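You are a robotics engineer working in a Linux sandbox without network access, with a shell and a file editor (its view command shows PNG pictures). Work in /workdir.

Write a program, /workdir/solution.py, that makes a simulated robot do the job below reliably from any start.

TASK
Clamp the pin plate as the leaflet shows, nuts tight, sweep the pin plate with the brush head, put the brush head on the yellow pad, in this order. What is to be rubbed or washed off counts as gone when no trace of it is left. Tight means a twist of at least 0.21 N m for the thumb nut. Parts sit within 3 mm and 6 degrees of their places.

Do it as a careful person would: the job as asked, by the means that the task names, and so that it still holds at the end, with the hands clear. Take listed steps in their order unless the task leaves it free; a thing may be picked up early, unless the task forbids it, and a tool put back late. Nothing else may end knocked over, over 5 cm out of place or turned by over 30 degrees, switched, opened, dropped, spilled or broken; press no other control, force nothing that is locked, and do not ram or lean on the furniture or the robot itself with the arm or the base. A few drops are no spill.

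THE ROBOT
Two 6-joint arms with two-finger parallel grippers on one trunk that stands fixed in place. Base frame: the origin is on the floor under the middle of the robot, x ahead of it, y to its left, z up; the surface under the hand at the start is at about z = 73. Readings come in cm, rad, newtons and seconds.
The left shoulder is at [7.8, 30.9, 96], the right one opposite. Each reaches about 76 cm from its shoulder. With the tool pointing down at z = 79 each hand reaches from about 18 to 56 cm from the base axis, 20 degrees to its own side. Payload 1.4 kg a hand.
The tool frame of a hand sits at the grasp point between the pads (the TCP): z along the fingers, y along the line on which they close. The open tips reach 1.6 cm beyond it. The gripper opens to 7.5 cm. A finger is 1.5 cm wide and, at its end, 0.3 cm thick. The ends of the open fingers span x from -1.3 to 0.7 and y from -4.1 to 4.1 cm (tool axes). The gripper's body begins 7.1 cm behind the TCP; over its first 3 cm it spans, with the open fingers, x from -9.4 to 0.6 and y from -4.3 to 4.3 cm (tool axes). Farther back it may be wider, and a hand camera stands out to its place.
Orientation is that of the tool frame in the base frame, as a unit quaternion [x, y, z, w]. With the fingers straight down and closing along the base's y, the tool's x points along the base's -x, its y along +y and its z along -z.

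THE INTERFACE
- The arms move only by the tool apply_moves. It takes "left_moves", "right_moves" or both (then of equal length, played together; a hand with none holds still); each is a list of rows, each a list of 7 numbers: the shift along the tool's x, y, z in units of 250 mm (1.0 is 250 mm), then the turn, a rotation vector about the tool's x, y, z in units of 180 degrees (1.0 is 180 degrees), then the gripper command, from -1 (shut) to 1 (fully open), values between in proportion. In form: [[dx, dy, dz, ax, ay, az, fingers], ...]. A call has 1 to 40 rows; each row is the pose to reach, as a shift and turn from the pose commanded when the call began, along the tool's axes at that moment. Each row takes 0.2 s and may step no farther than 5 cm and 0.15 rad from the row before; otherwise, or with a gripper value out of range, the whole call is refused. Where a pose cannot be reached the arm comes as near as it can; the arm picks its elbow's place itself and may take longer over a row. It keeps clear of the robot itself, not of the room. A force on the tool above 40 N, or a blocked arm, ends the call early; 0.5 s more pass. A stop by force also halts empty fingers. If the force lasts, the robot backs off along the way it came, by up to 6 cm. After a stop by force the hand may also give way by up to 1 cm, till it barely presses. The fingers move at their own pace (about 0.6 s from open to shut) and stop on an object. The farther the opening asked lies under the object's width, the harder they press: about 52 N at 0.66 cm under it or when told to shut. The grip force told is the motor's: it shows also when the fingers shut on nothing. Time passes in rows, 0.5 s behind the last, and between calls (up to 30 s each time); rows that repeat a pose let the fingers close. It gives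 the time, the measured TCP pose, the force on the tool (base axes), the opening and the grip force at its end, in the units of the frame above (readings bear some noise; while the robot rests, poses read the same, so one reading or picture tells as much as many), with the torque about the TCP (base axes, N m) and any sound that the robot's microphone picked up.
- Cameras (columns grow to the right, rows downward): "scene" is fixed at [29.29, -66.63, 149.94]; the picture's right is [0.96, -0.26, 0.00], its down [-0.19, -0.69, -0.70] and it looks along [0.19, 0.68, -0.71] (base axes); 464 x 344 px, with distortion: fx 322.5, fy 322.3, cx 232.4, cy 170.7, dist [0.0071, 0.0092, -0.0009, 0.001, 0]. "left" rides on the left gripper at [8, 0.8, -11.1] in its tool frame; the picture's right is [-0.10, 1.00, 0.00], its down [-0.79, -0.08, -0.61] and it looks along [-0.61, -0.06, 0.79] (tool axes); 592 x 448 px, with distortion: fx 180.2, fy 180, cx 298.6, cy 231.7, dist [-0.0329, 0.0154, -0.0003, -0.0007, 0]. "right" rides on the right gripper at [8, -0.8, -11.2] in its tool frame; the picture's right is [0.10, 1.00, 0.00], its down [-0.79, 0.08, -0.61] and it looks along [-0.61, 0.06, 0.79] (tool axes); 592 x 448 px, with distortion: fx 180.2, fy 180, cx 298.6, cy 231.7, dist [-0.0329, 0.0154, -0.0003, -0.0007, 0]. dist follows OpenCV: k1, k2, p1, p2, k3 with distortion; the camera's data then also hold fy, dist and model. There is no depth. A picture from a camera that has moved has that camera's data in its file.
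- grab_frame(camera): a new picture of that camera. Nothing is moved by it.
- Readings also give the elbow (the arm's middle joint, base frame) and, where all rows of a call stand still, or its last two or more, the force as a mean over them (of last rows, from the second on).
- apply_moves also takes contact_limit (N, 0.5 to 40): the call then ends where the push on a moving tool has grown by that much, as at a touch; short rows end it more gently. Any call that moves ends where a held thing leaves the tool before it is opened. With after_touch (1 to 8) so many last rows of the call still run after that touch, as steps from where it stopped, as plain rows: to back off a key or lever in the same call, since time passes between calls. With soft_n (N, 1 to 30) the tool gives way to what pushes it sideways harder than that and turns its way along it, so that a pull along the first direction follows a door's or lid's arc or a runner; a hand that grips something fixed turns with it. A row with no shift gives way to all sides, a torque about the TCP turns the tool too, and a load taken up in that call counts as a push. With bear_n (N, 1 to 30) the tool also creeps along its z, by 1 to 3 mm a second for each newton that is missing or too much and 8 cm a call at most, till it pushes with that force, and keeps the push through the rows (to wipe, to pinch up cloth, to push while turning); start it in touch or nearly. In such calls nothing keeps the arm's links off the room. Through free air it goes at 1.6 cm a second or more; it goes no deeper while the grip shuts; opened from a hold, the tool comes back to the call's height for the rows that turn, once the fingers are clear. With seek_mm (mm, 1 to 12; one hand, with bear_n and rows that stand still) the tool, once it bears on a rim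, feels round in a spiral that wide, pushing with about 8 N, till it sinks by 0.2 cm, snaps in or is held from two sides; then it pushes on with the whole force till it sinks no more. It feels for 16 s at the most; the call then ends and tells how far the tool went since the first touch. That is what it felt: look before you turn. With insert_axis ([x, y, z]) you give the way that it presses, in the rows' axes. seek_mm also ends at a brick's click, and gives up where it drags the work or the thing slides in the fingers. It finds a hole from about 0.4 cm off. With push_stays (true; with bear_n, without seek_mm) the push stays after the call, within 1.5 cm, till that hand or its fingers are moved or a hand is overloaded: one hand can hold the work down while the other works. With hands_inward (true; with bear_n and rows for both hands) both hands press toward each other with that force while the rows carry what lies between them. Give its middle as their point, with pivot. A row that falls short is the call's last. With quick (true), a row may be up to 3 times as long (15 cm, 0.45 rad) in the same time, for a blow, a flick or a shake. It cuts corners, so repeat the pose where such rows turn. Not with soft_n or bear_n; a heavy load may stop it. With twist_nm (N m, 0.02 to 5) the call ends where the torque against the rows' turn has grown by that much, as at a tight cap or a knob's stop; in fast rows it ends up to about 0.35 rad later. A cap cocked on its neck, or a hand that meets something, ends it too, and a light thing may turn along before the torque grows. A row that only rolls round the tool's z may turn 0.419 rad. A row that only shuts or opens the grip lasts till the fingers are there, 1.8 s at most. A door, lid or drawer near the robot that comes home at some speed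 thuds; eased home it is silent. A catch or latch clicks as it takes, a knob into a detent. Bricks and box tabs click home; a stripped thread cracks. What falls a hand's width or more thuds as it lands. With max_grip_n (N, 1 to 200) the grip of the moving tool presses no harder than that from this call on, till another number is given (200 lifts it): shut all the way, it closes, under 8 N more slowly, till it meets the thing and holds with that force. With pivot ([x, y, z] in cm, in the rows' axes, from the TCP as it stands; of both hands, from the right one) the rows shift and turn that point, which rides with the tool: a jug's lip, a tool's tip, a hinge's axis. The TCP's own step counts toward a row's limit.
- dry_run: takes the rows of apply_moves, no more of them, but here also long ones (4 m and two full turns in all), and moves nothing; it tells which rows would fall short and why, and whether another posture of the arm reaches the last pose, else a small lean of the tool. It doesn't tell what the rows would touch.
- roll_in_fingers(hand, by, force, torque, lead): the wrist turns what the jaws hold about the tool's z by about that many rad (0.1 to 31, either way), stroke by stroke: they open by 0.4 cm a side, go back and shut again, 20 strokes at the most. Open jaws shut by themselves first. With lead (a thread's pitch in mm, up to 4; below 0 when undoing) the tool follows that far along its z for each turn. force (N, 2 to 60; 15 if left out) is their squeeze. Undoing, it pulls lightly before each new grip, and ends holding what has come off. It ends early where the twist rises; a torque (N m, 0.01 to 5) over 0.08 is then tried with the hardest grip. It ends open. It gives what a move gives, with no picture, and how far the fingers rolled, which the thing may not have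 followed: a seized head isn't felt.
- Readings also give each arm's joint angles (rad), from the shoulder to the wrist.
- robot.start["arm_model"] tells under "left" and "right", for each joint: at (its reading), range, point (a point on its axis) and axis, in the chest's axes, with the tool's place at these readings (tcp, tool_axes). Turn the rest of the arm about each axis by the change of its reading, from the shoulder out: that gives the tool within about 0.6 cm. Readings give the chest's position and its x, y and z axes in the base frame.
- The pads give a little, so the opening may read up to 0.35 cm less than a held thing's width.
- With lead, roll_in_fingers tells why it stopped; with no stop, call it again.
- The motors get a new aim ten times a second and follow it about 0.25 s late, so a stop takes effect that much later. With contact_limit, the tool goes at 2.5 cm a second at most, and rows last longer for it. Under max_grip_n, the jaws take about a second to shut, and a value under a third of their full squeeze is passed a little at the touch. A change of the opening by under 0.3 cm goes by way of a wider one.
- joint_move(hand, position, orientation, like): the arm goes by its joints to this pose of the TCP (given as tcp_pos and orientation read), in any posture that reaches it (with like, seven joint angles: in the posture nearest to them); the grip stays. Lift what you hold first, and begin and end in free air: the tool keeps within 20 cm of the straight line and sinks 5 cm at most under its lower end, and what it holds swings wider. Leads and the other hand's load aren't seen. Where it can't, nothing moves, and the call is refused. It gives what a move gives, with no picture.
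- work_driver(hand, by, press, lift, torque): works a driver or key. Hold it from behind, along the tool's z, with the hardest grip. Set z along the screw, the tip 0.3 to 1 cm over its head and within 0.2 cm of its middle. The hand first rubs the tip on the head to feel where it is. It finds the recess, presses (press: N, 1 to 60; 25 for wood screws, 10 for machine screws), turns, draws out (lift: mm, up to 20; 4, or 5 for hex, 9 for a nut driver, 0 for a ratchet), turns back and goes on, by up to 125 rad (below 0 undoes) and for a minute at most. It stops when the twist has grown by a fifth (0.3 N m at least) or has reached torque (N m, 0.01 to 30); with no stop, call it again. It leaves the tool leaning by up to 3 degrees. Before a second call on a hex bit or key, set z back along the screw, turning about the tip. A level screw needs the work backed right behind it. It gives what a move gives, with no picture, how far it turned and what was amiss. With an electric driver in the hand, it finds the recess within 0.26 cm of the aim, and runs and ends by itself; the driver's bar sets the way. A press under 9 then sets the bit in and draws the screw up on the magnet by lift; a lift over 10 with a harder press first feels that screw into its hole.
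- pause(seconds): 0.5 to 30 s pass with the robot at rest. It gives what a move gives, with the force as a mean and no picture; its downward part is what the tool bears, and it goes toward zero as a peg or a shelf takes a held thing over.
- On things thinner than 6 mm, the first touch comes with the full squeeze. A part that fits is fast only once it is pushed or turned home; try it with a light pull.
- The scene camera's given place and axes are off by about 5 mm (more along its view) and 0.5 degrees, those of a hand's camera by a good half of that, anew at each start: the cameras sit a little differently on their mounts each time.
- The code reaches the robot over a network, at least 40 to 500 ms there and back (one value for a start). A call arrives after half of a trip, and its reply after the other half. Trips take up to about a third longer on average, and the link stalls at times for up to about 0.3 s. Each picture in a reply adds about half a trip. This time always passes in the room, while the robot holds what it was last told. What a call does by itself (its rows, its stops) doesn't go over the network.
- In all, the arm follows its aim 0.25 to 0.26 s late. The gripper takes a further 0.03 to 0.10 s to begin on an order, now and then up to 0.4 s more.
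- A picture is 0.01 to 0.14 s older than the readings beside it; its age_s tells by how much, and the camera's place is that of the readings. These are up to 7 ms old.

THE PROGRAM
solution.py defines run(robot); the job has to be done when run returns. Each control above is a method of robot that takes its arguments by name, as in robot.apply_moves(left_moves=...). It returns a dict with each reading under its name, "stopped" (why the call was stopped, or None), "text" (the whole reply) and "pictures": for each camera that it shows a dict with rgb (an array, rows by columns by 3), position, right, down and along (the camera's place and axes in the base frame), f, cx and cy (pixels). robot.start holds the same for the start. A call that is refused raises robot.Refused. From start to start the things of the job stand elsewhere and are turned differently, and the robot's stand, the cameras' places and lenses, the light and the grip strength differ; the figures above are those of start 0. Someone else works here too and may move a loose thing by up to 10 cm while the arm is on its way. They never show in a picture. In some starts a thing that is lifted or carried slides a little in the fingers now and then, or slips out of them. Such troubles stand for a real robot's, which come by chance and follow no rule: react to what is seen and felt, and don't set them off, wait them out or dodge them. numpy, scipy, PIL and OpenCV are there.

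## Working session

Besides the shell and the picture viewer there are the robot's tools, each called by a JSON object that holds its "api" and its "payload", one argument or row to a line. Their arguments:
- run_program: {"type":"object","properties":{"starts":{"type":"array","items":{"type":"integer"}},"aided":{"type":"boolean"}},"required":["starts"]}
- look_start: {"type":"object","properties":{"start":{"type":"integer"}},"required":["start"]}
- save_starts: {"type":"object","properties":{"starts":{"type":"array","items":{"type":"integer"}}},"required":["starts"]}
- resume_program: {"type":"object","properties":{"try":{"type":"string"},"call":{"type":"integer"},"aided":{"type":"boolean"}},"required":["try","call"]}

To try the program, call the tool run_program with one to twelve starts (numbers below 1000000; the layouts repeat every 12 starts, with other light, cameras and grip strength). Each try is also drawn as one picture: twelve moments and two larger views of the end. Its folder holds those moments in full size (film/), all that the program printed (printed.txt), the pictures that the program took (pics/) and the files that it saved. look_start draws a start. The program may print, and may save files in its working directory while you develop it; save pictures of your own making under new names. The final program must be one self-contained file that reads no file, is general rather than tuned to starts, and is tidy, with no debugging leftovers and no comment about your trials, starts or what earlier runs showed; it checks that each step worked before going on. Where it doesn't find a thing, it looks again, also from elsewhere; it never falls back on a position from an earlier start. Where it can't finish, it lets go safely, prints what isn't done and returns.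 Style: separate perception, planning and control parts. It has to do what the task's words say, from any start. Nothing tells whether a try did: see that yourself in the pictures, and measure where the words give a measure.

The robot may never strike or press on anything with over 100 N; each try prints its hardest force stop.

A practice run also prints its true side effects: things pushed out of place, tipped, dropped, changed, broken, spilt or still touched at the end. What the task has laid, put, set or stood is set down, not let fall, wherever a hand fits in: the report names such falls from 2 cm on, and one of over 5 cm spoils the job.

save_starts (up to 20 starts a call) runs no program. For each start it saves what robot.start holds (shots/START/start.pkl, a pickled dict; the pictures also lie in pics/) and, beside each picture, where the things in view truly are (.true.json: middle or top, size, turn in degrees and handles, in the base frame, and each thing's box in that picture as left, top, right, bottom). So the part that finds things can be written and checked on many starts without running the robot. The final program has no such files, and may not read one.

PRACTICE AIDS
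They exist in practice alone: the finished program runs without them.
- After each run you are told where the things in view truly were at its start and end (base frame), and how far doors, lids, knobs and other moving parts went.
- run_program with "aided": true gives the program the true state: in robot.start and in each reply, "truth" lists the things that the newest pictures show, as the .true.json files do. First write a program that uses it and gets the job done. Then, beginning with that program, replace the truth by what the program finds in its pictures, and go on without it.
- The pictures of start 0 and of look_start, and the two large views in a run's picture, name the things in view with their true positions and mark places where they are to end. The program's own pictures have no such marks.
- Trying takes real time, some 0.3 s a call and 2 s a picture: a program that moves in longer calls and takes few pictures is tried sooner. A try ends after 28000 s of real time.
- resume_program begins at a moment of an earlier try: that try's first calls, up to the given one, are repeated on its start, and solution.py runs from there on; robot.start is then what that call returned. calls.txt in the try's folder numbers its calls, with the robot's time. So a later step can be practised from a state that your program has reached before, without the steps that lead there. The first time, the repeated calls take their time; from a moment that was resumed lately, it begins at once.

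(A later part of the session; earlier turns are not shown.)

```bash
cd /workdir/dev; sed -n 1,300p src/80_job*
```

```text
# --------------------------------------------------------------------------------------
# Control: looking, picking and placing with two hands.
# --------------------------------------------------------------------------------------

# Places of the left hand for looking over the bench, as x, y, z, heading and lean in degrees.
SURVEY = [(-12, 30, 19, 0, 5), (-10, 43, 18, 25, 5), (-2, 28, 18, 70, 10), (-3, 38, 18, 10, 30),
          (-2, 18, 18, -20, 35), (2, 12, 18, -80, 20), (-14, 14, 20, -70, 5)]
PARKING = (-17, 44, 22, 20, 0)
# How far a held part may lie from where it is seen: along the camera's line of sight, and along the jaws.
UNSEEN_SLIDES = [sign * np.array(slide) for sign in (1, -1)
                 for slide in ((0, 0), (0, 0.15), (0, 0.3), (0.14, 0), (0.3, 0), (0.5, 0), (0.75, 0))]


def stance(side, x, y, z, heading, lean):
    """A tool pose given for the left hand, mirrored for the right one."""
    sign = 1 if side == "left" else -1
    return shift(x, sign * y, z) @ tool_turn(np.radians(sign * heading), np.radians(lean))


def clear_above(tool, points, obstacles):
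    """The tool pose raised till the points are well above the obstacles."""
    return shift(z=max(1.2 - obstacles.widened(1.0).gap(tool, points), 0.0)) @ tool


class Hands:
    """Both arms, and what they know of the bench."""

    def __init__(self, robot):
        bench = first_bench_pose(robot.start)
        self.arms = [Arm(robot, side, bench) for side in SIDES]
        self.scene = Scene()
        self.planner = Planner(self.scene, [arm.model for arm in self.arms])
        self.first_views = [arm.register(robot.start["pictures"][arm.side]) for arm in self.arms]
        self.lenses = dict(zip(self.arms, self.first_views))
        self.surveys, self.searched = 0, False

    def other(self, arm):
        return self.arms[1 - self.arms.index(arm)]

    def look(self, arm):
        for holder in self.arms:
            if holder.held:
                holder.held.pose = holder.held_pose
        return arm.look(self.scene.parts, [] if self.other(arm).parked else self.other(arm).pieces())

    def travel(self, arm, tool, opening=None):
        """Brings a hand to a tool pose, after the other one has made room."""
        self.park(self.other(arm))
        arm.travel(tool, self.scene.relief(arm.held), opening)

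    def park(self, arm):
        if not arm.parked:
            arm.travel(stance(arm.side, *PARKING), self.scene.relief(arm.held))
            arm.parked = True

    def withdraw(self, arm):
        """Draws the hand straight up."""
        tool = arm.tool
        tools = straight_path(tool, clear_above(tool, arm.points(), self.scene.relief(arm.held)), 1.0, 1.0)
        arm.send(arm.rows_through(paced(arm.side, arm.model.joints_near(np.array([tool] + tools)), 1.5), 2.0))
        arm.drop_lag()

    def side_views(self, arm):
        """A view of a held part from the free hand, if it finds a place for one. It goes back the way it came."""
        watcher, part = self.other(arm), Part(arm.held.kind, arm.held_pose)
        balls = arm_balls(arm.model, arm.model.joints_at(arm.tool))
        legs = watching_way(watcher.model, watcher.tool, self.lenses[watcher], part, arm.pieces(), arm.sight(), balls, self.scene.relief())
        if not legs:
            return []
        watcher.follow(legs, FULL_OPENING)
        view = self.look(watcher)
        watcher.follow([leg[::-1] for leg in legs[::-1]])
        watcher.parked = True
        return [view] if view.placed else []

    def check_hold(self, arm, thoroughly=False):
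        """Looks how the held part lies in the fingers; from the side too, if asked or if it has slid."""
        self.check_grip(arm)
        kind, views = arm.held.kind, [self.look(arm)]
        hold = fit_in_hand(kind, arm.hold, views)
        if thoroughly or length((hold - arm.hold)[:3, 3]) > 0.15:
            hold = fit_in_hand(kind, arm.hold, views + self.side_views(arm))
        arm.hold = hold
        if kind is PIN and end_for_end(kind, views[0].tool @ hold, views[0]):
            arm.hold = hold @ turn("x", np.pi)

    def survey(self):
        """Looks over the whole bench for the parts that are missing, from other places each time."""
        views, self.first_views = self.first_views, []
        offset = self.surveys % 3 * np.array([-2.0, 3.0, 0.0, 12.0, 0.0]) * (-1) ** (self.surveys * np.array([0, 1, 0, 1, 0]))
        for arm in self.arms[::-1]:
            for place_of_hand in SURVEY:
                self.travel(arm, stance(arm.side, *(place_of_hand + offset)), FULL_OPENING)
                views.append(self.look(arm))
        views = [view for view in views if view.placed]
        self.scene.furnishings = self.scene.furnishings or find_furnishings(views)
        self.scene.search(views)
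        self.surveys, self.searched = self.surveys + 1, True
        for p in self.scene.loose(): note("found", p.kind.name, f"{p.merit:.2f}", pose=p.pose, kind=p.kind, quiet=p.merit > .85)  #D
        note("!surveyed", {k.name: n for k, n in self.scene.missing().items()})  #D

    def look_around(self, arm, spot):
        """Views of a spot from several sides."""
        views = []
        outward = spot - arm.model.shoulder()
        for swing in np.radians((-50, 0, 50)):
            heading = np.arctan2(outward[1], outward[0]) + swing
            tools = np.array([shift(*spot[:2], 13) @ turn("z", heading) @ shift(-back) @ tool_turn(0, lean)
                              for back in (6, 10, 14, 18, 22) for lean in (0.1, 0.35, 0.6)])
            tools = tools[(slack_of(arm.model.joints_at(tools)) > 0.2) & (reach_costs(arm.model, tools, 0.0) < 4)]
            if len(tools):
                self.travel(arm, clear_above(tools[0], arm.points(FULL_OPENING), self.scene.relief().widened(1.5)), FULL_OPENING)
                views.append(self.look(arm))
        return [view for view in views if view.placed]

    def seek(self, arm, parts, views=None):
        """Forgets where parts were, and looks for them nearby."""
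        spot = parts[0].pose[:3, 3]
        views = views or self.look_around(arm, spot)
        self.scene.forget(parts)
        self.scene.search(views, spot)
        self.searched = False
        note("!sought", [p.kind.name for p in parts], spot.round(1), {k.name: n for k, n in self.scene.missing().items()})  #D
        for p in self.scene.loose():  #D
            if p.kind in [q.kind for q in parts]: note("found", p.kind.name, f"{p.merit:.2f}", p.confirmed, pose=p.pose, kind=p.kind)  #D

    def pick(self, arm, move):
        """Takes a part, after a look from above and another from between the open fingers, and lifts it."""
        part, opening = move.part, move.width + JAW_PLAY
        grip = inverse(part.pose) @ move.start @ move.grip
        away = -(part.pose @ grip)[:3, 2] if move.run_up else UP

        def above(tool):
            return clear_above(shift(*move.run_up * away) @ tool, arm.points(opening), self.scene.relief())

        def give_up(reason):
            arm.model.shunned.append((planned, 1.0))
            arm.open(opening)
            arm.move(shift(*move.run_up * away) @ arm.tool)
            self.withdraw(arm)
            self.seek(arm, [part])
            raise Setback(reason)

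        planned = part.pose @ grip
        self.travel(arm, above(planned), opening)
        views = [self.look(arm)]
        gone = self.scene.vanished(views[0], part.pose[:3, 3])
        if not (self.scene.refit(part, views) or part.confirmed or part in gone):
            gone.insert(0, part)
        if gone:
            self.seek(arm, gone)
            raise Setback("something has moved")
        tool = part.pose @ grip
        if not close_to(planned, tool, *((1.0, 0.3) if part.confirmed else (0.4, 0.15))):
            part.confirmed = True
            raise Setback(f"the {part.kind.name} lies otherwise than it seemed")

        arm.settle(shift(z=-0.7) @ above(tool), PINCH, 0.2)
        if move.run_up:
            arm.settle(shift(*move.run_up * away) @ tool, PINCH, 0.2, contact_limit=10)
        arm.settle(tool, PINCH, 0.18, away, contact_limit=10)
        views.append(self.look(arm))
        if not ((self.scene.refit(part, views) or part.confirmed) and close_to(tool, part.pose @ grip, 0.6, 0.2)):
            give_up(f"the {part.kind.name} is not between the fingers")
        tool = part.pose @ grip
        note("at grasp", step=step_between(tool, arm.tool))  #D
        if length(place(tool, PINCH) - place(arm.tool, PINCH)) > 0.22:
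            arm.settle(tool, PINCH, 0.18, away, contact_limit=10)
            note("corrected", step=step_between(tool, arm.tool))  #D

        hold = inverse(move.grip)
        slide = step_between(hold, inverse(arm.tool) @ tool @ hold)
        if length(slide[:3]) > 0.6:
            give_up(f"the fingers do not get around the {part.kind.name}")
        arm.shut()
        note("shut", arm.opening, move.width)  #D
        if abs(arm.opening + 0.1 - move.width) > 0.45:
            give_up(f"the fingers did not shut on the {part.kind.name}")
        arm.carry(part, nudged(hold, slide * (1, 0, 1, 0, 1, 0)))
        part.confirmed = False
        arm.move(shift(z=resting_depth(part.kind, part.pose) + 1.5) @ arm.tool, stride=0.8)

    def check_grip(self, arm):
        """Ends the present action if the part is no longer between the fingers."""
        if arm.empty:
            part = arm.held
            part.pose = arm.held_pose
            arm.carry(None)
            self.withdraw(arm)
            self.seek(arm, [part])
            raise Setback(f"the {part.kind.name} slipped out of the fingers")

    def carry_over(self, arm, pose):
        """Carries the held part to just above a pose."""
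        self.check_grip(arm)
        self.travel(arm, clear_above(arm.holding_at(pose), arm.points(), self.scene.relief(arm.held)))
        self.check_grip(arm)

    def bring_down(self, arm, pose, depth, entered):
        """Lowers the held part toward a pose till it bears, and rocks it on if it has entered by so much.

        Returns how far above the pose it stays.
        """
        def left():
            return arm.held_pose[2, 3] - pose[2, 3]

        rim = depth + np.arange(0.25, -0.35, -0.08) if depth else []
        heights = np.r_[rim, np.arange(depth - 0.6, 0.3, -0.4), np.arange(0.2, -0.6, -0.1)]
        arm.send(arm.rows_through(arm.model.reading_for(arm.holding_at(shift(z=heights) @ pose)), 1.0), contact_limit=5)
        note("lowered", f"left {left():.2f}", bool(arm.reply["stopped"]), arm.reply[arm.side + "_force"], step=step_between(pose, arm.held_pose))  #D
        for _ in range(3):
            before = left()
            if not 0.25 < before < depth - entered:
                break
            heights = np.arange(before, -0.5, -0.15)
            rocking = turn("z", np.arange(len(heights)) * 1.2) @ turn("x", 0.02) @ turn("z", np.arange(len(heights)) * -1.2)
            middle = shift(*pose[:3, 3])
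            poses = shift(z=heights) @ middle @ rocking @ inverse(middle) @ pose
            arm.send(arm.rows_through(arm.model.reading_for(arm.holding_at(poses)), 1.0), contact_limit=14)
            note("rocked", f"left {left():.2f}", bool(arm.reply["stopped"]), arm.reply[arm.side + "_force"], step=step_between(pose, arm.held_pose))  #D
            if left() > before - 0.1:
                break
        return left()

    def lower(self, arm, pose, depth):
        """Tries till the held part has gone into its place. The height of each touch guides the next try."""
        kind, unsettled = arm.held.kind, 0
        enough = np.clip(depth - 0.7, 0.4, 1.5 if kind.round else 0.4) if depth else 0.7
        slides, rise = list(np.array(UNSEEN_SLIDES) @ (arm.sight(), arm.tool[:3, 1])), 0.0
        for attempt in range(11):
            self.check_hold(arm, thoroughly=attempt in (1, 6))
            hand = np.vstack(hand_points(round(arm.opening, 1)))
            if arm.held_pose[:3, 2] @ pose[:3, 2] < 0:
                raise Setback(f"the {kind.name} is the wrong way round")
            if not kind.round and self.scene.relief(arm.held).gap(arm.holding_at(pose), hand) < -0.3:
                raise Setback(f"the {kind.name} has slid too far in the fingers")
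            slide = slides.pop(np.argmin([abs(slide[2] - rise) / 0.12 + length(slide) / 0.3 for slide in slides]))
            aim = shift(*-slide) @ pose
            tip = place(arm.hold @ inverse(pose), pose[:3, 3] - kind.half[2] * UP)
            if not arm.settle(arm.holding_at(shift(z=depth + 0.35) @ aim), tip, 0.09 if depth else 0.25):
                unsettled += 1
                if unsettled > 1:
                    break
                continue
            left = self.bring_down(arm, aim, depth, entered=0.15 if attempt > 1 and kind in SOCKETS else 0.4)
            self.check_grip(arm)
            if left < enough:
                return
            rise = depth - left + slide[2] - 0.05 if abs(depth - left) < 0.6 else 0.0
            arm.move(arm.holding_at(shift(z=max(left, depth) + 1.3) @ aim), stride=0.8)
        arm.model.shunned.append((arm.holding_at(pose), 1.5))
        raise Setback(f"the {kind.name} does not go into its place")

    def let_go(self, arm, pose):
        """Opens the fingers from a part that now rests at a pose, and draws them away."""
        arm.open(arm.opening + 0.1 + JAW_PLAY)
        arm.held.pose = pose
        arm.carry(None)
        self.withdraw(arm)

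    def put(self, arm, move):
        part, site, goal = move.part, move.target, move.goal
        self.carry_over(arm, shift(z=site.depth + 0.3) @ move.end)
        self.lower(arm, move.end, site.depth)
        self.let_go(arm, goal.pose if goal else site.pose)
        views = [self.look(arm)]
        if not goal:
            if not self.scene.refit(part, views):
                self.seek(arm, [part])
            return
        goal.felt = True
        if not self.scene.shown(part, views):
            views = self.look_around(arm, part.pose[:3, 3])
            if not self.scene.shown(part, views):
                self.seek(arm, [part], views)
                raise Setback(f"the {part.kind.name} is not in its place")
        part.fitted, goal.part = True, part

    def set_down(self, arm):
        """Empties a hand onto a free place of the mat, or else onto what is below it."""
        arm.wait()
        self.check_grip(arm)
        self.withdraw(arm)
        part = arm.held
        part.pose = arm.held_pose
        for pose in self.planner.unloading(arm.model, part, arm.hold)[:1]:
            self.carry_over(arm, pose)
        self.check_hold(arm)
        for push in (5, 10, 15):
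            drop = self.scene.relief(part).gap(arm.held_pose, part.kind.rim)
            if drop > 0.3:
                arm.move(shift(z=-drop - 0.6) @ arm.tool, stride=0.3, contact_limit=push)
        note("!set down", part.kind.name, pose=arm.held_pose, kind=part.kind)  #D
        self.let_go(arm, arm.held_pose)
        self.seek(arm, [part])

    def shove(self, arm, shove):
        part, before = shove.part, shove.part.pose
        self.travel(arm, clear_above(shove.tools[0], arm.points(0.0), self.scene.relief()), 0.0)
        if self.scene.refit(part, [self.look(arm)]) or part.confirmed:
```

```bash
cd /workdir/dev; sed -n '301,$p' src/80_job*
```

```text
            tools = shift(*(part.pose - before)[:2, 3]) @ shove.tools
            arm.settle(shift(z=1.5) @ tools[0], PINCH, 0.12)
            arm.move(*tools, stride=0.4, contact_limit=10)
            note("!shoved", arm.reply["stopped"], step=step_between(tools[-1], arm.tool))  #D
            part.pose = shove.end
            self.withdraw(arm)
        self.seek(arm, [part])


# --------------------------------------------------------------------------------------
# Control: turning the nuts, and sweeping.
# --------------------------------------------------------------------------------------

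NUT_OPENING = 4.8
TIGHT_TWIST = 0.29
SWEEP_PRESS = 0.6


def draw_tight(arm, start, centre):
    """Turns a gripped nut on in small steps. Tells whether it has taken the full twist beyond the idle one."""
    twists, idle = [], np.median(arm.idle_twists)
    for angle in np.arange(0.05, 1.8, 0.05):
        arm.move(turned_about(centre, angle) @ start)
        twists.append(arm.twist - idle)
        twist = np.median(twists[-3:])
        if len(twists) > 2 and twist > TIGHT_TWIST:
            note("!tight", np.round(twists, 2), f"idle {idle:.2f}")  #D
            return True
        if angle > 0.5 and twist < 0.08:
            break
    note("!not tight", np.round(twists, 2), f"idle {idle:.2f}")  #D
    return False


def tighten(hands, nut):
    """Runs a nut down its thread stroke by stroke, and draws it tight."""
    seat = on_stud(NUT, nut.pose[:2, 3], NUT_LEVEL)
    arm, stroke = max(((arm, turning_stroke(arm.model, seat.pose[:3, 3])) for arm in hands.arms), key=lambda way: len(way[1]))
    stroke = shift(z=-THREAD_PITCH * ROLL_STEP * np.arange(len(stroke)) / (2 * np.pi)) @ stroke
    hands.travel(arm, shift(z=3) @ stroke[0], NUT_OPENING)
    seated = np.allclose(nut.pose, seat.pose)
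    note("== TIGHTEN", arm.side, len(stroke))  #D
    for _ in range(4 + int(1.5 * THREAD_LENGTH / np.ptp(stroke[:, 2, 3]))):
        height = height_on_stud(seat, hands.look(arm))
        note("!h%.2f" % height, pose=shift(z=height) @ seat.pose, kind=NUT)  #D
        tools = shift(z=0.0 if seated else height) @ stroke
        arm.settle(tools[0], PINCH, 0.25)
        arm.shut(GRIP_FORCE if seated else 18)
        gripped, tight = abs(arm.opening - NUT.width) < 0.5, False
        if gripped and seated:
            seated = tight = draw_tight(arm, tools[0], seat.pose[:3, 3])
        elif gripped:
            free = arm.move(*tools, twist_nm=0.12)
            note("turned", free, arm.twist, arm.opening)  #D
            if free and height > 0.15:
                arm.idle_twists.append(arm.twist)
            seated = not free or height == 0
        arm.open(NUT_OPENING)
        if tight or not gripped:
            break
        done = np.argmin([length(step_between(tool, arm.tool)[3:]) for tool in tools])
        arm.move(*(shift(z=np.linspace(0, 1, done + 1)) @ tools[done::-1]))
        arm.drop_lag()
    hands.withdraw(arm)
    if not tight or height > 0.35:
        raise Setback("a thumb nut does not come tight")
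    nut.pose = seat.pose


def sweep(hands, arm, pose):
    """Brushes the plate from end to end, round by round, till the dust is gone and its look no longer changes."""
    def over(y, z):
        return arm.holding_at(shift(y=y, z=z) @ pose)

    def inspect():
        hands.carry_over(arm, aside)
        view = hands.look(arm)
        view.covered |= view.mask(arm.held.solid, 6)
        seen = plate_shades(view)
        note("!inspect %.2f %.2f" % (np.isfinite(seen).mean(), unevenness(seen)))  #D
        if np.isfinite(seen).mean() < 0.6:
            raise Setback("the brush head hides the pin plate")
        return seen

    aside = inspecting_pose(arm.model, hands.lenses[arm], arm.hold, pose)
    lags = {-1: np.zeros(3), 1: np.zeros(3)}
    shades = [inspect()]
    for _ in range(7):
        hands.carry_over(arm, pose)
        hands.check_hold(arm)
        arm.settle(over(0, 0.8), PINCH, 0.25)
        arm.move(over(0, -SWEEP_PRESS), stride=0.2)
        for end in (-1, 1, -1, 1, -1, 1, -1):
            aim = shift(y=end * SWEEP_REACH, z=-SWEEP_PRESS) @ pose
            if not arm.move(arm.holding_at(shift(*-lags[end]) @ aim)):
                raise Setback("the brush head was stopped")
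            note("   pass", arm.held_pose[:3, 3], arm.reply[arm.side + "_force"])  #D
            lags[end] = np.clip(lags[end] + 0.7 * (arm.held_pose - aim)[:3, 3] * (1, 1, 0), -1.5, 1.5)
        hands.look(arm); note("   brush", pose=arm.held_pose, kind=BRUSH)  #D
        arm.move(over(0, 3))
        arm.drop_lag()
        shades.append(inspect())
        note("!dust %.2f change %.2f" % (unevenness(shades[-1]), unevenness(shades[-2] - shades[-1])))  #D
        clean = unevenness(shades[-1]) < 0.3 or unevenness(shades[0] - shades[-1]) > 0.3
        if len(shades) > 3 and clean and unevenness(shades[-2] - shades[-1]) < 0.08:
            return
    raise Setback("the dust does not come off the pin plate")


# --------------------------------------------------------------------------------------
# Control: the job, step by step.
# --------------------------------------------------------------------------------------

class Job:
    def __init__(self, robot):
        self.hands = Hands(robot)
        self.scene, self.planner = self.hands.scene, self.hands.planner
        self.leaflet, self.pad, self.swept = leaflet_steps(), pad_goals(), False

    def steps(self):
        """What is to be done, in order, each with a try at it that tells whether it is done."""
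        fitting = [(f"fit the {goals[0].kind.name}" + "s" * (len(goals) > 1), functools.partial(self.fit, goals))
                   for goals in self.leaflet]
        return fitting + [("tighten the thumb nuts", self.tighten_nuts), ("sweep the pin plate", self.sweep_plate),
                          ("put the brush head on the pad", functools.partial(self.fit, self.pad)),
                          ("take the hands away", self.stand_clear)]

    def persist(self, attempt, tries=20):
        """Repeats a try, each time with empty hands, till it tells that it is done. Tells whether it did."""
        for _ in range(tries):
            try:
                for arm in self.hands.arms:
                    if arm.held:
                        self.hands.set_down(arm)
                checkpoint(self)  #D
                if attempt():
                    return True
            except (Setback, ValueError, IndexError, cv2.error) as setback:
                print(f"Setback: {setback}.")
                note("SETBACK", setback if isinstance(setback, Setback) else "CRASH " + traceback.format_exc())  #D
        return False

    def take_stock(self, goals):
        """Looks for the parts that are missing, and counts those as fitted that turn out to be in their places."""
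        kind, scene = goals[0].kind, self.scene
        if scene.missing() and not (self.hands.searched and any(part.kind is kind for part in scene.loose())):
            self.hands.survey()
        for goal in goals:
            if goal.felt and not goal.part and kind in scene.missing():
                part, arm = Part(kind, goal.pose), self.hands.arms[int(goal.pose[1, 3] < 0)]
                part.merit = 0  #D
                scene.parts += [part] * scene.shown(part, self.hands.look_around(arm, goal.pose[:3, 3]), faintly=True)
            for part in scene.loose():
                if part.kind is kind and not goal.part and not goal.sway and goal.takes(part.pose):
                    note("!claimed", kind.name, pose=part.pose, kind=kind)  #D
                    part.fitted, goal.part = True, part

    def fetch(self, goals):
        """Does the next thing toward some goals. Returns the move if a hand now holds a part for one of them."""
        kind = goals[0].kind
        parts = [part for part in self.scene.loose() if part.kind is kind]
        action = self.planner.next_action(parts, goals)
        describe(action)  #D
        if action is None:
            self.scene.forget(parts)
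            raise Setback(f"no {kind.name} was found that a hand can take")
        arm = self.hands.arms[action.arm]
        if isinstance(action, Shove):
            return self.hands.shove(arm, action)
        self.hands.pick(arm, action)
        return action if action.goal else self.hands.put(arm, action)

    def fit(self, goals):
        """Works toward having every part of a kind at one of the goals. Tells whether all are."""
        if not self.scene.complete(goals[0].kind):
            self.take_stock(goals)
        if not self.scene.complete(goals[0].kind):
            move = self.fetch([goal for goal in goals if not goal.part])
            if move:
                self.hands.put(self.hands.arms[move.arm], move)
        return self.scene.complete(goals[0].kind)

    def tighten_nuts(self):
        first_nut, second_nut = (goal.part for goal in self.leaflet[-1])
        for nut in (first_nut, second_nut, first_nut):
            tighten(self.hands, nut)
        return True

    def sweep_plate(self):
        """Sweeps the plate, and takes the brush head on toward the pad while it is in the hand."""
        if not self.swept:
            self.take_stock([sweeping_goal()])
            move = self.fetch([sweeping_goal()])
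            if move:
                arm = self.hands.arms[move.arm]
                sweep(self.hands, arm, move.end)
                self.swept = True
                move = self.planner.onward(move, self.pad)
                describe(move)  #D
                if move:
                    self.hands.put(arm, move)
        return self.swept

    def stand_clear(self):
        for arm in self.hands.arms:
            self.hands.park(arm)
        return True


def run(robot):
    job = Job(robot)
    steps = job.steps()
    while steps and job.persist(steps[0][1]):
        steps.pop(0)
    if steps:
        job.persist(job.stand_clear, tries=4)
        print("Not done: " + "; ".join(name for name, _ in steps[:-1] or steps) + ".")
    else:
        print("Done: the plate is clamped and swept, and the brush head is on the pad.")
```

```bash
cd /workdir/dev; cp -r src src_bak11; cp lib.py lib_before_tidy.py; for f in src/*.py; do grep -nv '#D$' $f | awk -v f=$(basename $f) '{n=$0; sub(/^[0-9]+:/,"",n); if (length(n)>120) print f":"$0}'; done | cut -c1-175; cat ed.py; cat dbg.py | head -80
```

```text
27_parts.py:68:SOCKETS = {POST: POST_RACK_HOLES + HEEL_HOLES, **dict.fromkeys((BUTTON, PIN, STOP), RACK_HOLES + BUTTON_HOLES + PIN_HOLES + STOP_HOLES)}
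28_relief.py:6:    PLACES = np.stack(np.meshgrid(np.arange(LOW[0], HIGH[0], CELL), np.arange(LOW[1], HIGH[1], CELL), indexing="ij"), -1)
44_colour.py:92:            self.rest += cv2.blur((expected == number).astype(np.float32), (3, 3)) * density(features, *list(TINTS.values())[number])
44_colour.py:97:        features, bare, (middle, spread) = colour_features(self.image) + self.balance, np.float32(self.bare), TINTS[tint]
44_colour.py:101:            total += weight * density(features, blurred, np.maximum(np.multiply(spread, (0.8, 0.9, 0.55)), (0, 0.18, 0)))
44_colour.py:103:            total += 0.15 * density(features, *TINTS["sheen"]) + 0.4 * density(features, colour_features(0.18 * bare), (0.08, 0.2, 0.25))
46_detect.py:59:        score = cv2.GaussianBlur(score, (0, 0), 1.2 * kind.half[1]) - 0.7 * cv2.GaussianBlur(score, (0, 0), 3 * kind.radius)
46_detect.py:110:            poses, scores = climbed(shift(*spot) @ turn("z", np.arange(4 if upright else 12) * np.pi / 6) @ rest, (0, 0, 1))
46_detect.py:114:            guesses.append((shift(*min(WASHER_STANDS, key=lambda stand: length(spot - stand)), STAND_TOP + kind.half[2]), True))
46_detect.py:118:            guesses += [(pose, False) for pose in best_unlike(*climbed(np.array(seeds), (1, 1, 1)), 2 if kind.round else 3)]
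46_detect.py:124:        sights = [(view, hidden) for view, hidden in zip(self.views, self.hidden) if view.shows(points, hidden).mean() > 0.45]
46_detect.py:148:                filled = np.where(view.mask([piece], 0)[window], np.maximum(filled, view.colours.evidence(tint)[window]), filled)
46_detect.py:156:                total, weight = total + share * (np.average(filled[within], weights=inward[within]) - spill), weight + share
46_detect.py:187:            holes = np.array([ring(0.15, face * STRAP.half[2], 6) + (*hole, 0) for hole in (STRAP_STUD_HOLE, STRAP_HEEL_HOLE)])
46_detect.py:230:    return length(pose[:3, 3] - other[:3, 3]) < 0.3 * kind.radius and upright > 0.9 and (kind.round or abs(cosines[0]) > 0.9)
50_scene.py:63:        search = Search(views, self.support(), FLOOR.covered_with(self.furnishings + STUD_SOLIDS), self.parts, self.leniency)
50_scene.py:75:        others = [piece for other in self.parts if other is not part for piece in other.solid if piece[:, 2].max() > foot + 0.3]
50_scene.py:154:        unlikely = np.log1p(length(step[:3] + slides) ** 2 / 0.15 ** 2) + 3 * np.log1p(length(step[3:]) ** 2 / 0.04 ** 2)
55_grips.py:54:        return [Handle(sides, kind.width, half[::2], (-0.6, 0, 0.6) if kind is PLATE else (-2.4, -1.2, 0, 1.2, 2.4), 300)]
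55_grips.py:78:    face = corners(np.linspace(-half_long, half_long, int(half_long / 0.08) + 1), [0], np.arange(0.025 - half_high, half_high, 0.05))
55_grips.py:82:    costs = handle.price + 4 * (1 - contact) + np.abs(offset) * (0.25 if kind is STRAP else 1.0) + 0.3 * np.abs(height) * (kind is BRUSH)
55_grips.py:107:        apart = (length(tools[:, :3, 3] - pose[:3, 3]) / extent) ** 2 + (3 - (tools * pose)[:, :3, :3].sum((1, 2))) / 0.35 ** 2
55_grips.py:112:        strain = 1.2 * np.maximum(1 - slack / 0.3, 0) ** 2 + (18 if fitting else 2) * stretch ** 2 + 0.08 * joints[:, 5] ** 2
55_grips.py:121:    tests = [(body, 1.0, 0.3, np.inf), (tips, 0.125, 0.02, np.inf), (shanks, 0.375, 0.15, np.inf), (tips, 0.125, 0.1, 1.0),
55_grips.py:152:        self.options = self.options + [np.max([reach_costs(model, way, depth + 1.5, depth > 1) for way in self.extremes(tools)], 0)
55_grips.py:158:        return [shift(y=y) @ tools @ shift(z=-back) for y in {-self.sway, 0.0, self.sway} for back in {0.0, self.run_up}]
55_grips.py:179:                crowding = [crowding_costs(way, self.obstacles, width, width + JAW_PLAY) for way in self.extremes(tools)]
55_grips.py:186:        site.options = np.where((np.arange(len(self.options)) == arm)[:, None] & (self.grip == grip), self.options, np.inf)
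60_plan.py:31:        return any(length(step[:3]) < 0.25 and length(step[3:5]) < 0.06 and (self.kind.round or abs(step[5]) < 0.06) for step in steps)
60_plan.py:55:    return [Goal(BRUSH, shift(*PAD.centre, PAD.top + BRUSH.half[2]) @ turn("z", heading)) for heading in np.radians((90, 75, 105, 0))]
60_plan.py:94:        return np.array([(site.costs.ravel()[use] + costs[:, use]).min(1, initial=np.inf) for site, use in zip(these, usable)])
60_plan.py:145:        spots = spots[(obstacles.at(under).min(1) > level - 0.05) & (obstacles.widened(0.5).at(under).max(1) < level + 0.05)]
60_plan.py:204:        yield motions, foot + end * (kind.half[axis] - 0.9) * along - ((rim @ -push).max() + 0.4) * push, push, after(motions[-1])
60_plan.py:224:        action = cheapest(move, others) or cheapest(self.clearing, parts) or cheapest(self.shove, parts) or cheapest(move, stubborn)
60_plan.py:233:        if length(step_between(levelled(kind, part.pose), part.pose)[3:]) > 0.2 and not first_move(part, site, [], [site]):
60_plan.py:239:        site = Site(goal.kind, shift(z=goal.drop) @ goal.pose, goal.depth - goal.drop, obstacles, self.models, sway=goal.sway)
60_plan.py:266:                            for pose in free_poses(kind, turned_part, obstacles, MAT_TOP, 2.5 if kind.round else 0.7)], (-1, 4, 4))
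60_plan.py:268:        costs = (reach_costs(model, tools, 3.0) + crowding_costs(shift(z=0.4) @ tools, obstacles, kind.width, kind.width + JAW_PLAY)
60_plan.py:269:                 + 0.03 * length(poses[:, :3, 3] - part.pose[:3, 3]) + 3 * poses[:, 2, 3] - 8 * poses[:, 2, 2] * (kind in SOCKETS))
60_plan.py:319:    swing, lean, roll = np.radians(corners((-40, -20, 0, 20, 40), (0, 15, 25, 35, 45), (-90, -60, -30, 0, 30, 60, 90))).T
60_plan.py:324:    costs = reach_costs(model, tools.reshape(-1, 4, 4), 2.0).reshape(tools.shape[:2]).max(1) + 2 * lean + 0.3 * np.abs(roll)
62_watch.py:7:HAND_BALLS = np.array([(-4.4, 0, -15, 4.8), (8, 0, -12, 4), (3, 0, -12.5, 2.8), (-0.5, 2.2, 0, 2.6), (-0.5, -2.2, 0, 2.6),
62_watch.py:8:                       *[(x, y, -8, 4) for x in (-7, -2) for y in (-2.5, 2.5)], (-2.5, 2.5, -4, 3.8), (-2.5, -2.5, -4, 3.8)])
62_watch.py:26:    distance, bearing, height, swing, lean = corners((17, 21, 25, 30), np.radians(np.arange(0, 360, 15)), (3, 6, 10, 14),
62_watch.py:68:        merits[k] += view.shows(PLATE_FACE[::8, ::5], covered).mean() * min(unit(toward)[2], 0.9) - 0.01 * length(toward)
70_arm.py:21:    rows = np.max([length(steps[:, :3, 3]) / stride, length(vector_of(steps)) / 0.13, np.abs(np.diff(joints, axis=0)).max(1) / 0.13], 0)
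70_arm.py:157:        """Comes to a tool pose from one side till a point of the tool frame is on its mark. Tells whether it got there."""
70_arm.py:190:        view.covered = view.mask(finger_pieces(self.opening, FINGER_OUTLINE) + finger_pieces(self.opening)[1::2] + HAND_BODY[:2], 1)
80_job.py:67:        legs = watching_way(watcher.model, watcher.tool, self.lenses[watcher], part, arm.pieces(), arm.sight(), balls, self.scene.relief())
80_job.py:90:        offset = self.surveys % 3 * np.array([-2.0, 3.0, 0.0, 12.0, 0.0]) * (-1) ** (self.surveys * np.array([0, 1, 0, 1, 0]))
80_job.py:112:                self.travel(arm, clear_above(tools[0], arm.points(FULL_OPENING), self.scene.relief().widened(1.5)), FULL_OPENING)
80_job.py:216:            rocking = turn("z", np.arange(len(heights)) * 1.2) @ turn("x", 0.02) @ turn("z", np.arange(len(heights)) * -1.2)
80_job.py:338:    arm, stroke = max(((arm, turning_stroke(arm.model, seat.pose[:3, 3])) for arm in hands.arms), key=lambda way: len(way[1]))
import os
def path(f): return '/workdir/dev/'+('src/' if f[0].isdigit() else '')+f
def sub(f,a,b,n=1):
    f=path(f);s=open(f).read()
    assert s.count(a)>=1,(f,a)
    assert n==0 or s.count(a)==1,('several',f,a)
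    open(f,'w').write(s.replace(a,b))
def between(f,a,b,new):
    f=path(f);s=open(f).read();i=s.index(a);j=s.index(b,i) if b else len(s)
    open(f,'w').write(s[:i]+new+s[j:])


import pickle, time, traceback, base64, zlib, copy
np.set_printoptions(precision=2,suppress=True,linewidth=200)
LOG=[];CTX={'calls':0,'truth':None,'time':0,'t0':time.time(),'states':[]}
D=np.radians;NOTES=open('notes.txt','w')
KN={k.name:k for k in KINDS}
def TP(x,y,z,heading=0,lean=0): return shift(x,y,z)@tool_turn(D(heading),D(lean))
class Counting:
    def __init__(s,robot): s.r=robot;s.start=robot.start;s.Refused=robot.Refused;CTX['truth']=robot.start.get('truth')
    def __getattr__(s,n):
        f=getattr(s.r,n)
        def g(**kw):
            CTX['calls']+=1;r=f(**kw)
            if r.get('truth') and n=='grab_frame':
                names={t['name'] for t in r['truth']};CTX['truth']=r['truth']+([t for t in CTX['truth'] or [] if t['name'] not in names and CTX.get('last')==CTX['calls']-1]);CTX['last']=CTX['calls']
            CTX['time']=r.get('time',CTX['time'])
            if r.get('stopped') and 'contact_limit' not in kw and 'twist_nm' not in kw: note('      stopped:',r['stopped'],r.get('left_opening'),r.get('right_opening'))
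            for l in r['text'].split('\n'):
                if 'sound' in l or 'heard' in l: note('      sound:',l[:100])
            return r
        return g
def true_place(kind,near):
    c=[(place(inverse(CTX['BT']),t['centre']),t['tilt']) for t in CTX['truth'] or [] if t['name']==kind.name]
    return min(c,key=lambda e:length(e[0]-near),default=None)
def note(*a,step=None,miss=None,pose=None,kind=None,quiet=False):
    s=' '.join(map(str,a))
    if miss is not None: s+=f' {miss.round(1)}'
    if step is not None: s+=f' mm {(step[:3]*10).round(1)} deg {np.degrees(step[3:]).round(1)}'
    if pose is not None:
        if LOG: LOG[-1].setdefault('pieces',[]).append((s,kind.solid(pose)))
        t=true_place(kind,pose[:3,3]);s+=f' at {pose[:3,3].round(1)} tilt {np.degrees(np.arccos(pose[2,2].clip(-1,1))):.0f}'
        if t is not None and length(t[0]-pose[:3,3])<4:
            s+=f' | err mm {((pose[:3,3]-t[0])*10).round(1)} true tilt {t[1]}';quiet=quiet and length(t[0]-pose[:3,3])<.2
    if not quiet: NOTES.write(f"{CTX['calls']:4d} p{len(LOG)-1:<3d} {s}\n");NOTES.flush()
def keep(arm,view,pic,other=()):
    pic=dict(pic);pic['rgb']=cv2.imencode('.png',np.asarray(pic['rgb']))[1]
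    LOG.append(dict(pose=view.pose,tool=view.tool,side=arm.side,opening=arm.opening,pic=pic,share=view.share,surprise=view.surprise,reading=arm.reading,truth=CTX['truth'],hold=arm.hold,held=arm.held and arm.held.kind.name,calls=CTX['calls'],other=other,back=[(p.kind.name,p.pose) for p in view.backdrop]))
    if not view.placed: note('   low share',round(view.share,2),joints_for(arm.side,arm.reading))
def desc(T): return f'lean{np.degrees(np.arccos(-T[2,2])):3.0f} hd{np.degrees(np.arctan2(-T[0,1],T[1,1])):5.0f} pit{np.degrees(np.arcsin(-T[2,0])):4.0f} jaw{np.degrees(np.arcsin(T[2,1])):4.0f}'
def describe(m):
    h=f"== t={CTX['time']:.0f} real={time.time()-CTX['t0']:.0f}"
    if m is None:
        note(h,'NO PLAN');CTX['noplan']=CTX.get('noplan',0)+1
        if CTX['noplan']>2: raise KeyboardInterrupt
    elif isinstance(m,Shove): note(h,'SHOVE',SIDES[m.arm],m.part.kind.name,m.part.pose[:3,3],m.end[:3,3],desc(m.tools[0]))
    else: note(h,f'{m.part.kind.name} {SIDES[m.arm]} {m.cost:.1f}',m.part.pose[:3,3].round(1),desc(m.start@m.grip),'->',m.end[:3,3].round(1),desc(m.end@m.grip),'' if m.goal else 'STOP')
def checkpoint(job):
    H=job.hands;CTX['job']=job
    st=dict(calls=CTX['calls'],pics=len(LOG),BT=CTX['BT'],furn=job.scene.furnishings,parts=[(p.kind.name,p.pose,p.fitted) for p in job.scene.parts],lenses=[(v.size,v.focal,v.centre,v.lens,v.covered) for v in H.lenses.values()],
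      arms=[dict(model=copy.deepcopy(a.model.__dict__),command=a.command,grip=a.grip,parked=a.parked) for a in H.arms],swept=job.swept,kind='')
    CTX['states'].append(st)
    if time.time()-CTX['t0']>CTX.get('limit',5400): raise KeyboardInterrupt
def dump(): pickle.dump(dict(log=LOG,states=CTX['states'],shifts=CTX.get('shifts')),open('log.pkl','wb'))
PlainJob=Job;plain_run=run
def Job(robot):
    robot=Counting(robot)
    if 'STATE' not in globals():
        B=first_bench_pose(robot.start);CTX['BT']=shift(47.3,2.0+5*round((B[1,3]-2)/5),73)
        return PlainJob(robot)
    st=pickle.loads(zlib.decompress(base64.b64decode(STATE)));CTX['BT']=st['BT'];CTX['calls']=st['calls']
    r=robot.r.pause(seconds=.5);CTX['calls']+=1;robot.start=r
    H=Hands.__new__(Hands);H.arms=[Arm(robot,h,st['BT']) for h in SIDES];H.scene=Scene();H.first_views=[];H.surveys=1;H.searched=True
    H.scene.furnishings=st['furn'];H.scene.parts=[Part(KN[n],T,f) for n,T,f in st['parts']]
    for p in H.scene.parts: p.merit=1
    for a,s in zip(H.arms,st['arms']):
        a.model.__dict__.update(s['model']);a.command=s['command'];a.grip=s['grip'];a.parked=s['parked']
    H.planner=Planner(H.scene,[a.model for a in H.arms]);H.lenses={}
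    for a,l in zip(H.arms,st['lenses']):
        v=H.lenses[a]=View.__new__(View);v.size,v.focal,v.centre,v.lens,v.covered=l;v.image=np.zeros(v.covered.shape+(3,),'f4')
    plain=globals()['Hands'];globals()['Hands']=lambda robot:H;job=PlainJob(robot);globals()['Hands']=plain;job.swept=st.get('swept',False)
    for g in sum(job.leaflet,[]): g.part=next((p for p in job.scene.parts if p.fitted and p.kind is g.kind and length((p.pose-g.pose)[:2,3])<.5),None)
    if 'prepare' in globals(): prepare(job)
    return job
def run(robot):
    try: plain_run(robot);note('== END t=%.0f real=%.0f'%(CTX['time'],time.time()-CTX['t0']))
    except (Exception,KeyboardInterrupt): print(traceback.format_exc()[-300:]);note('!CRASH',traceback.format_exc())
    finally: dump()
```

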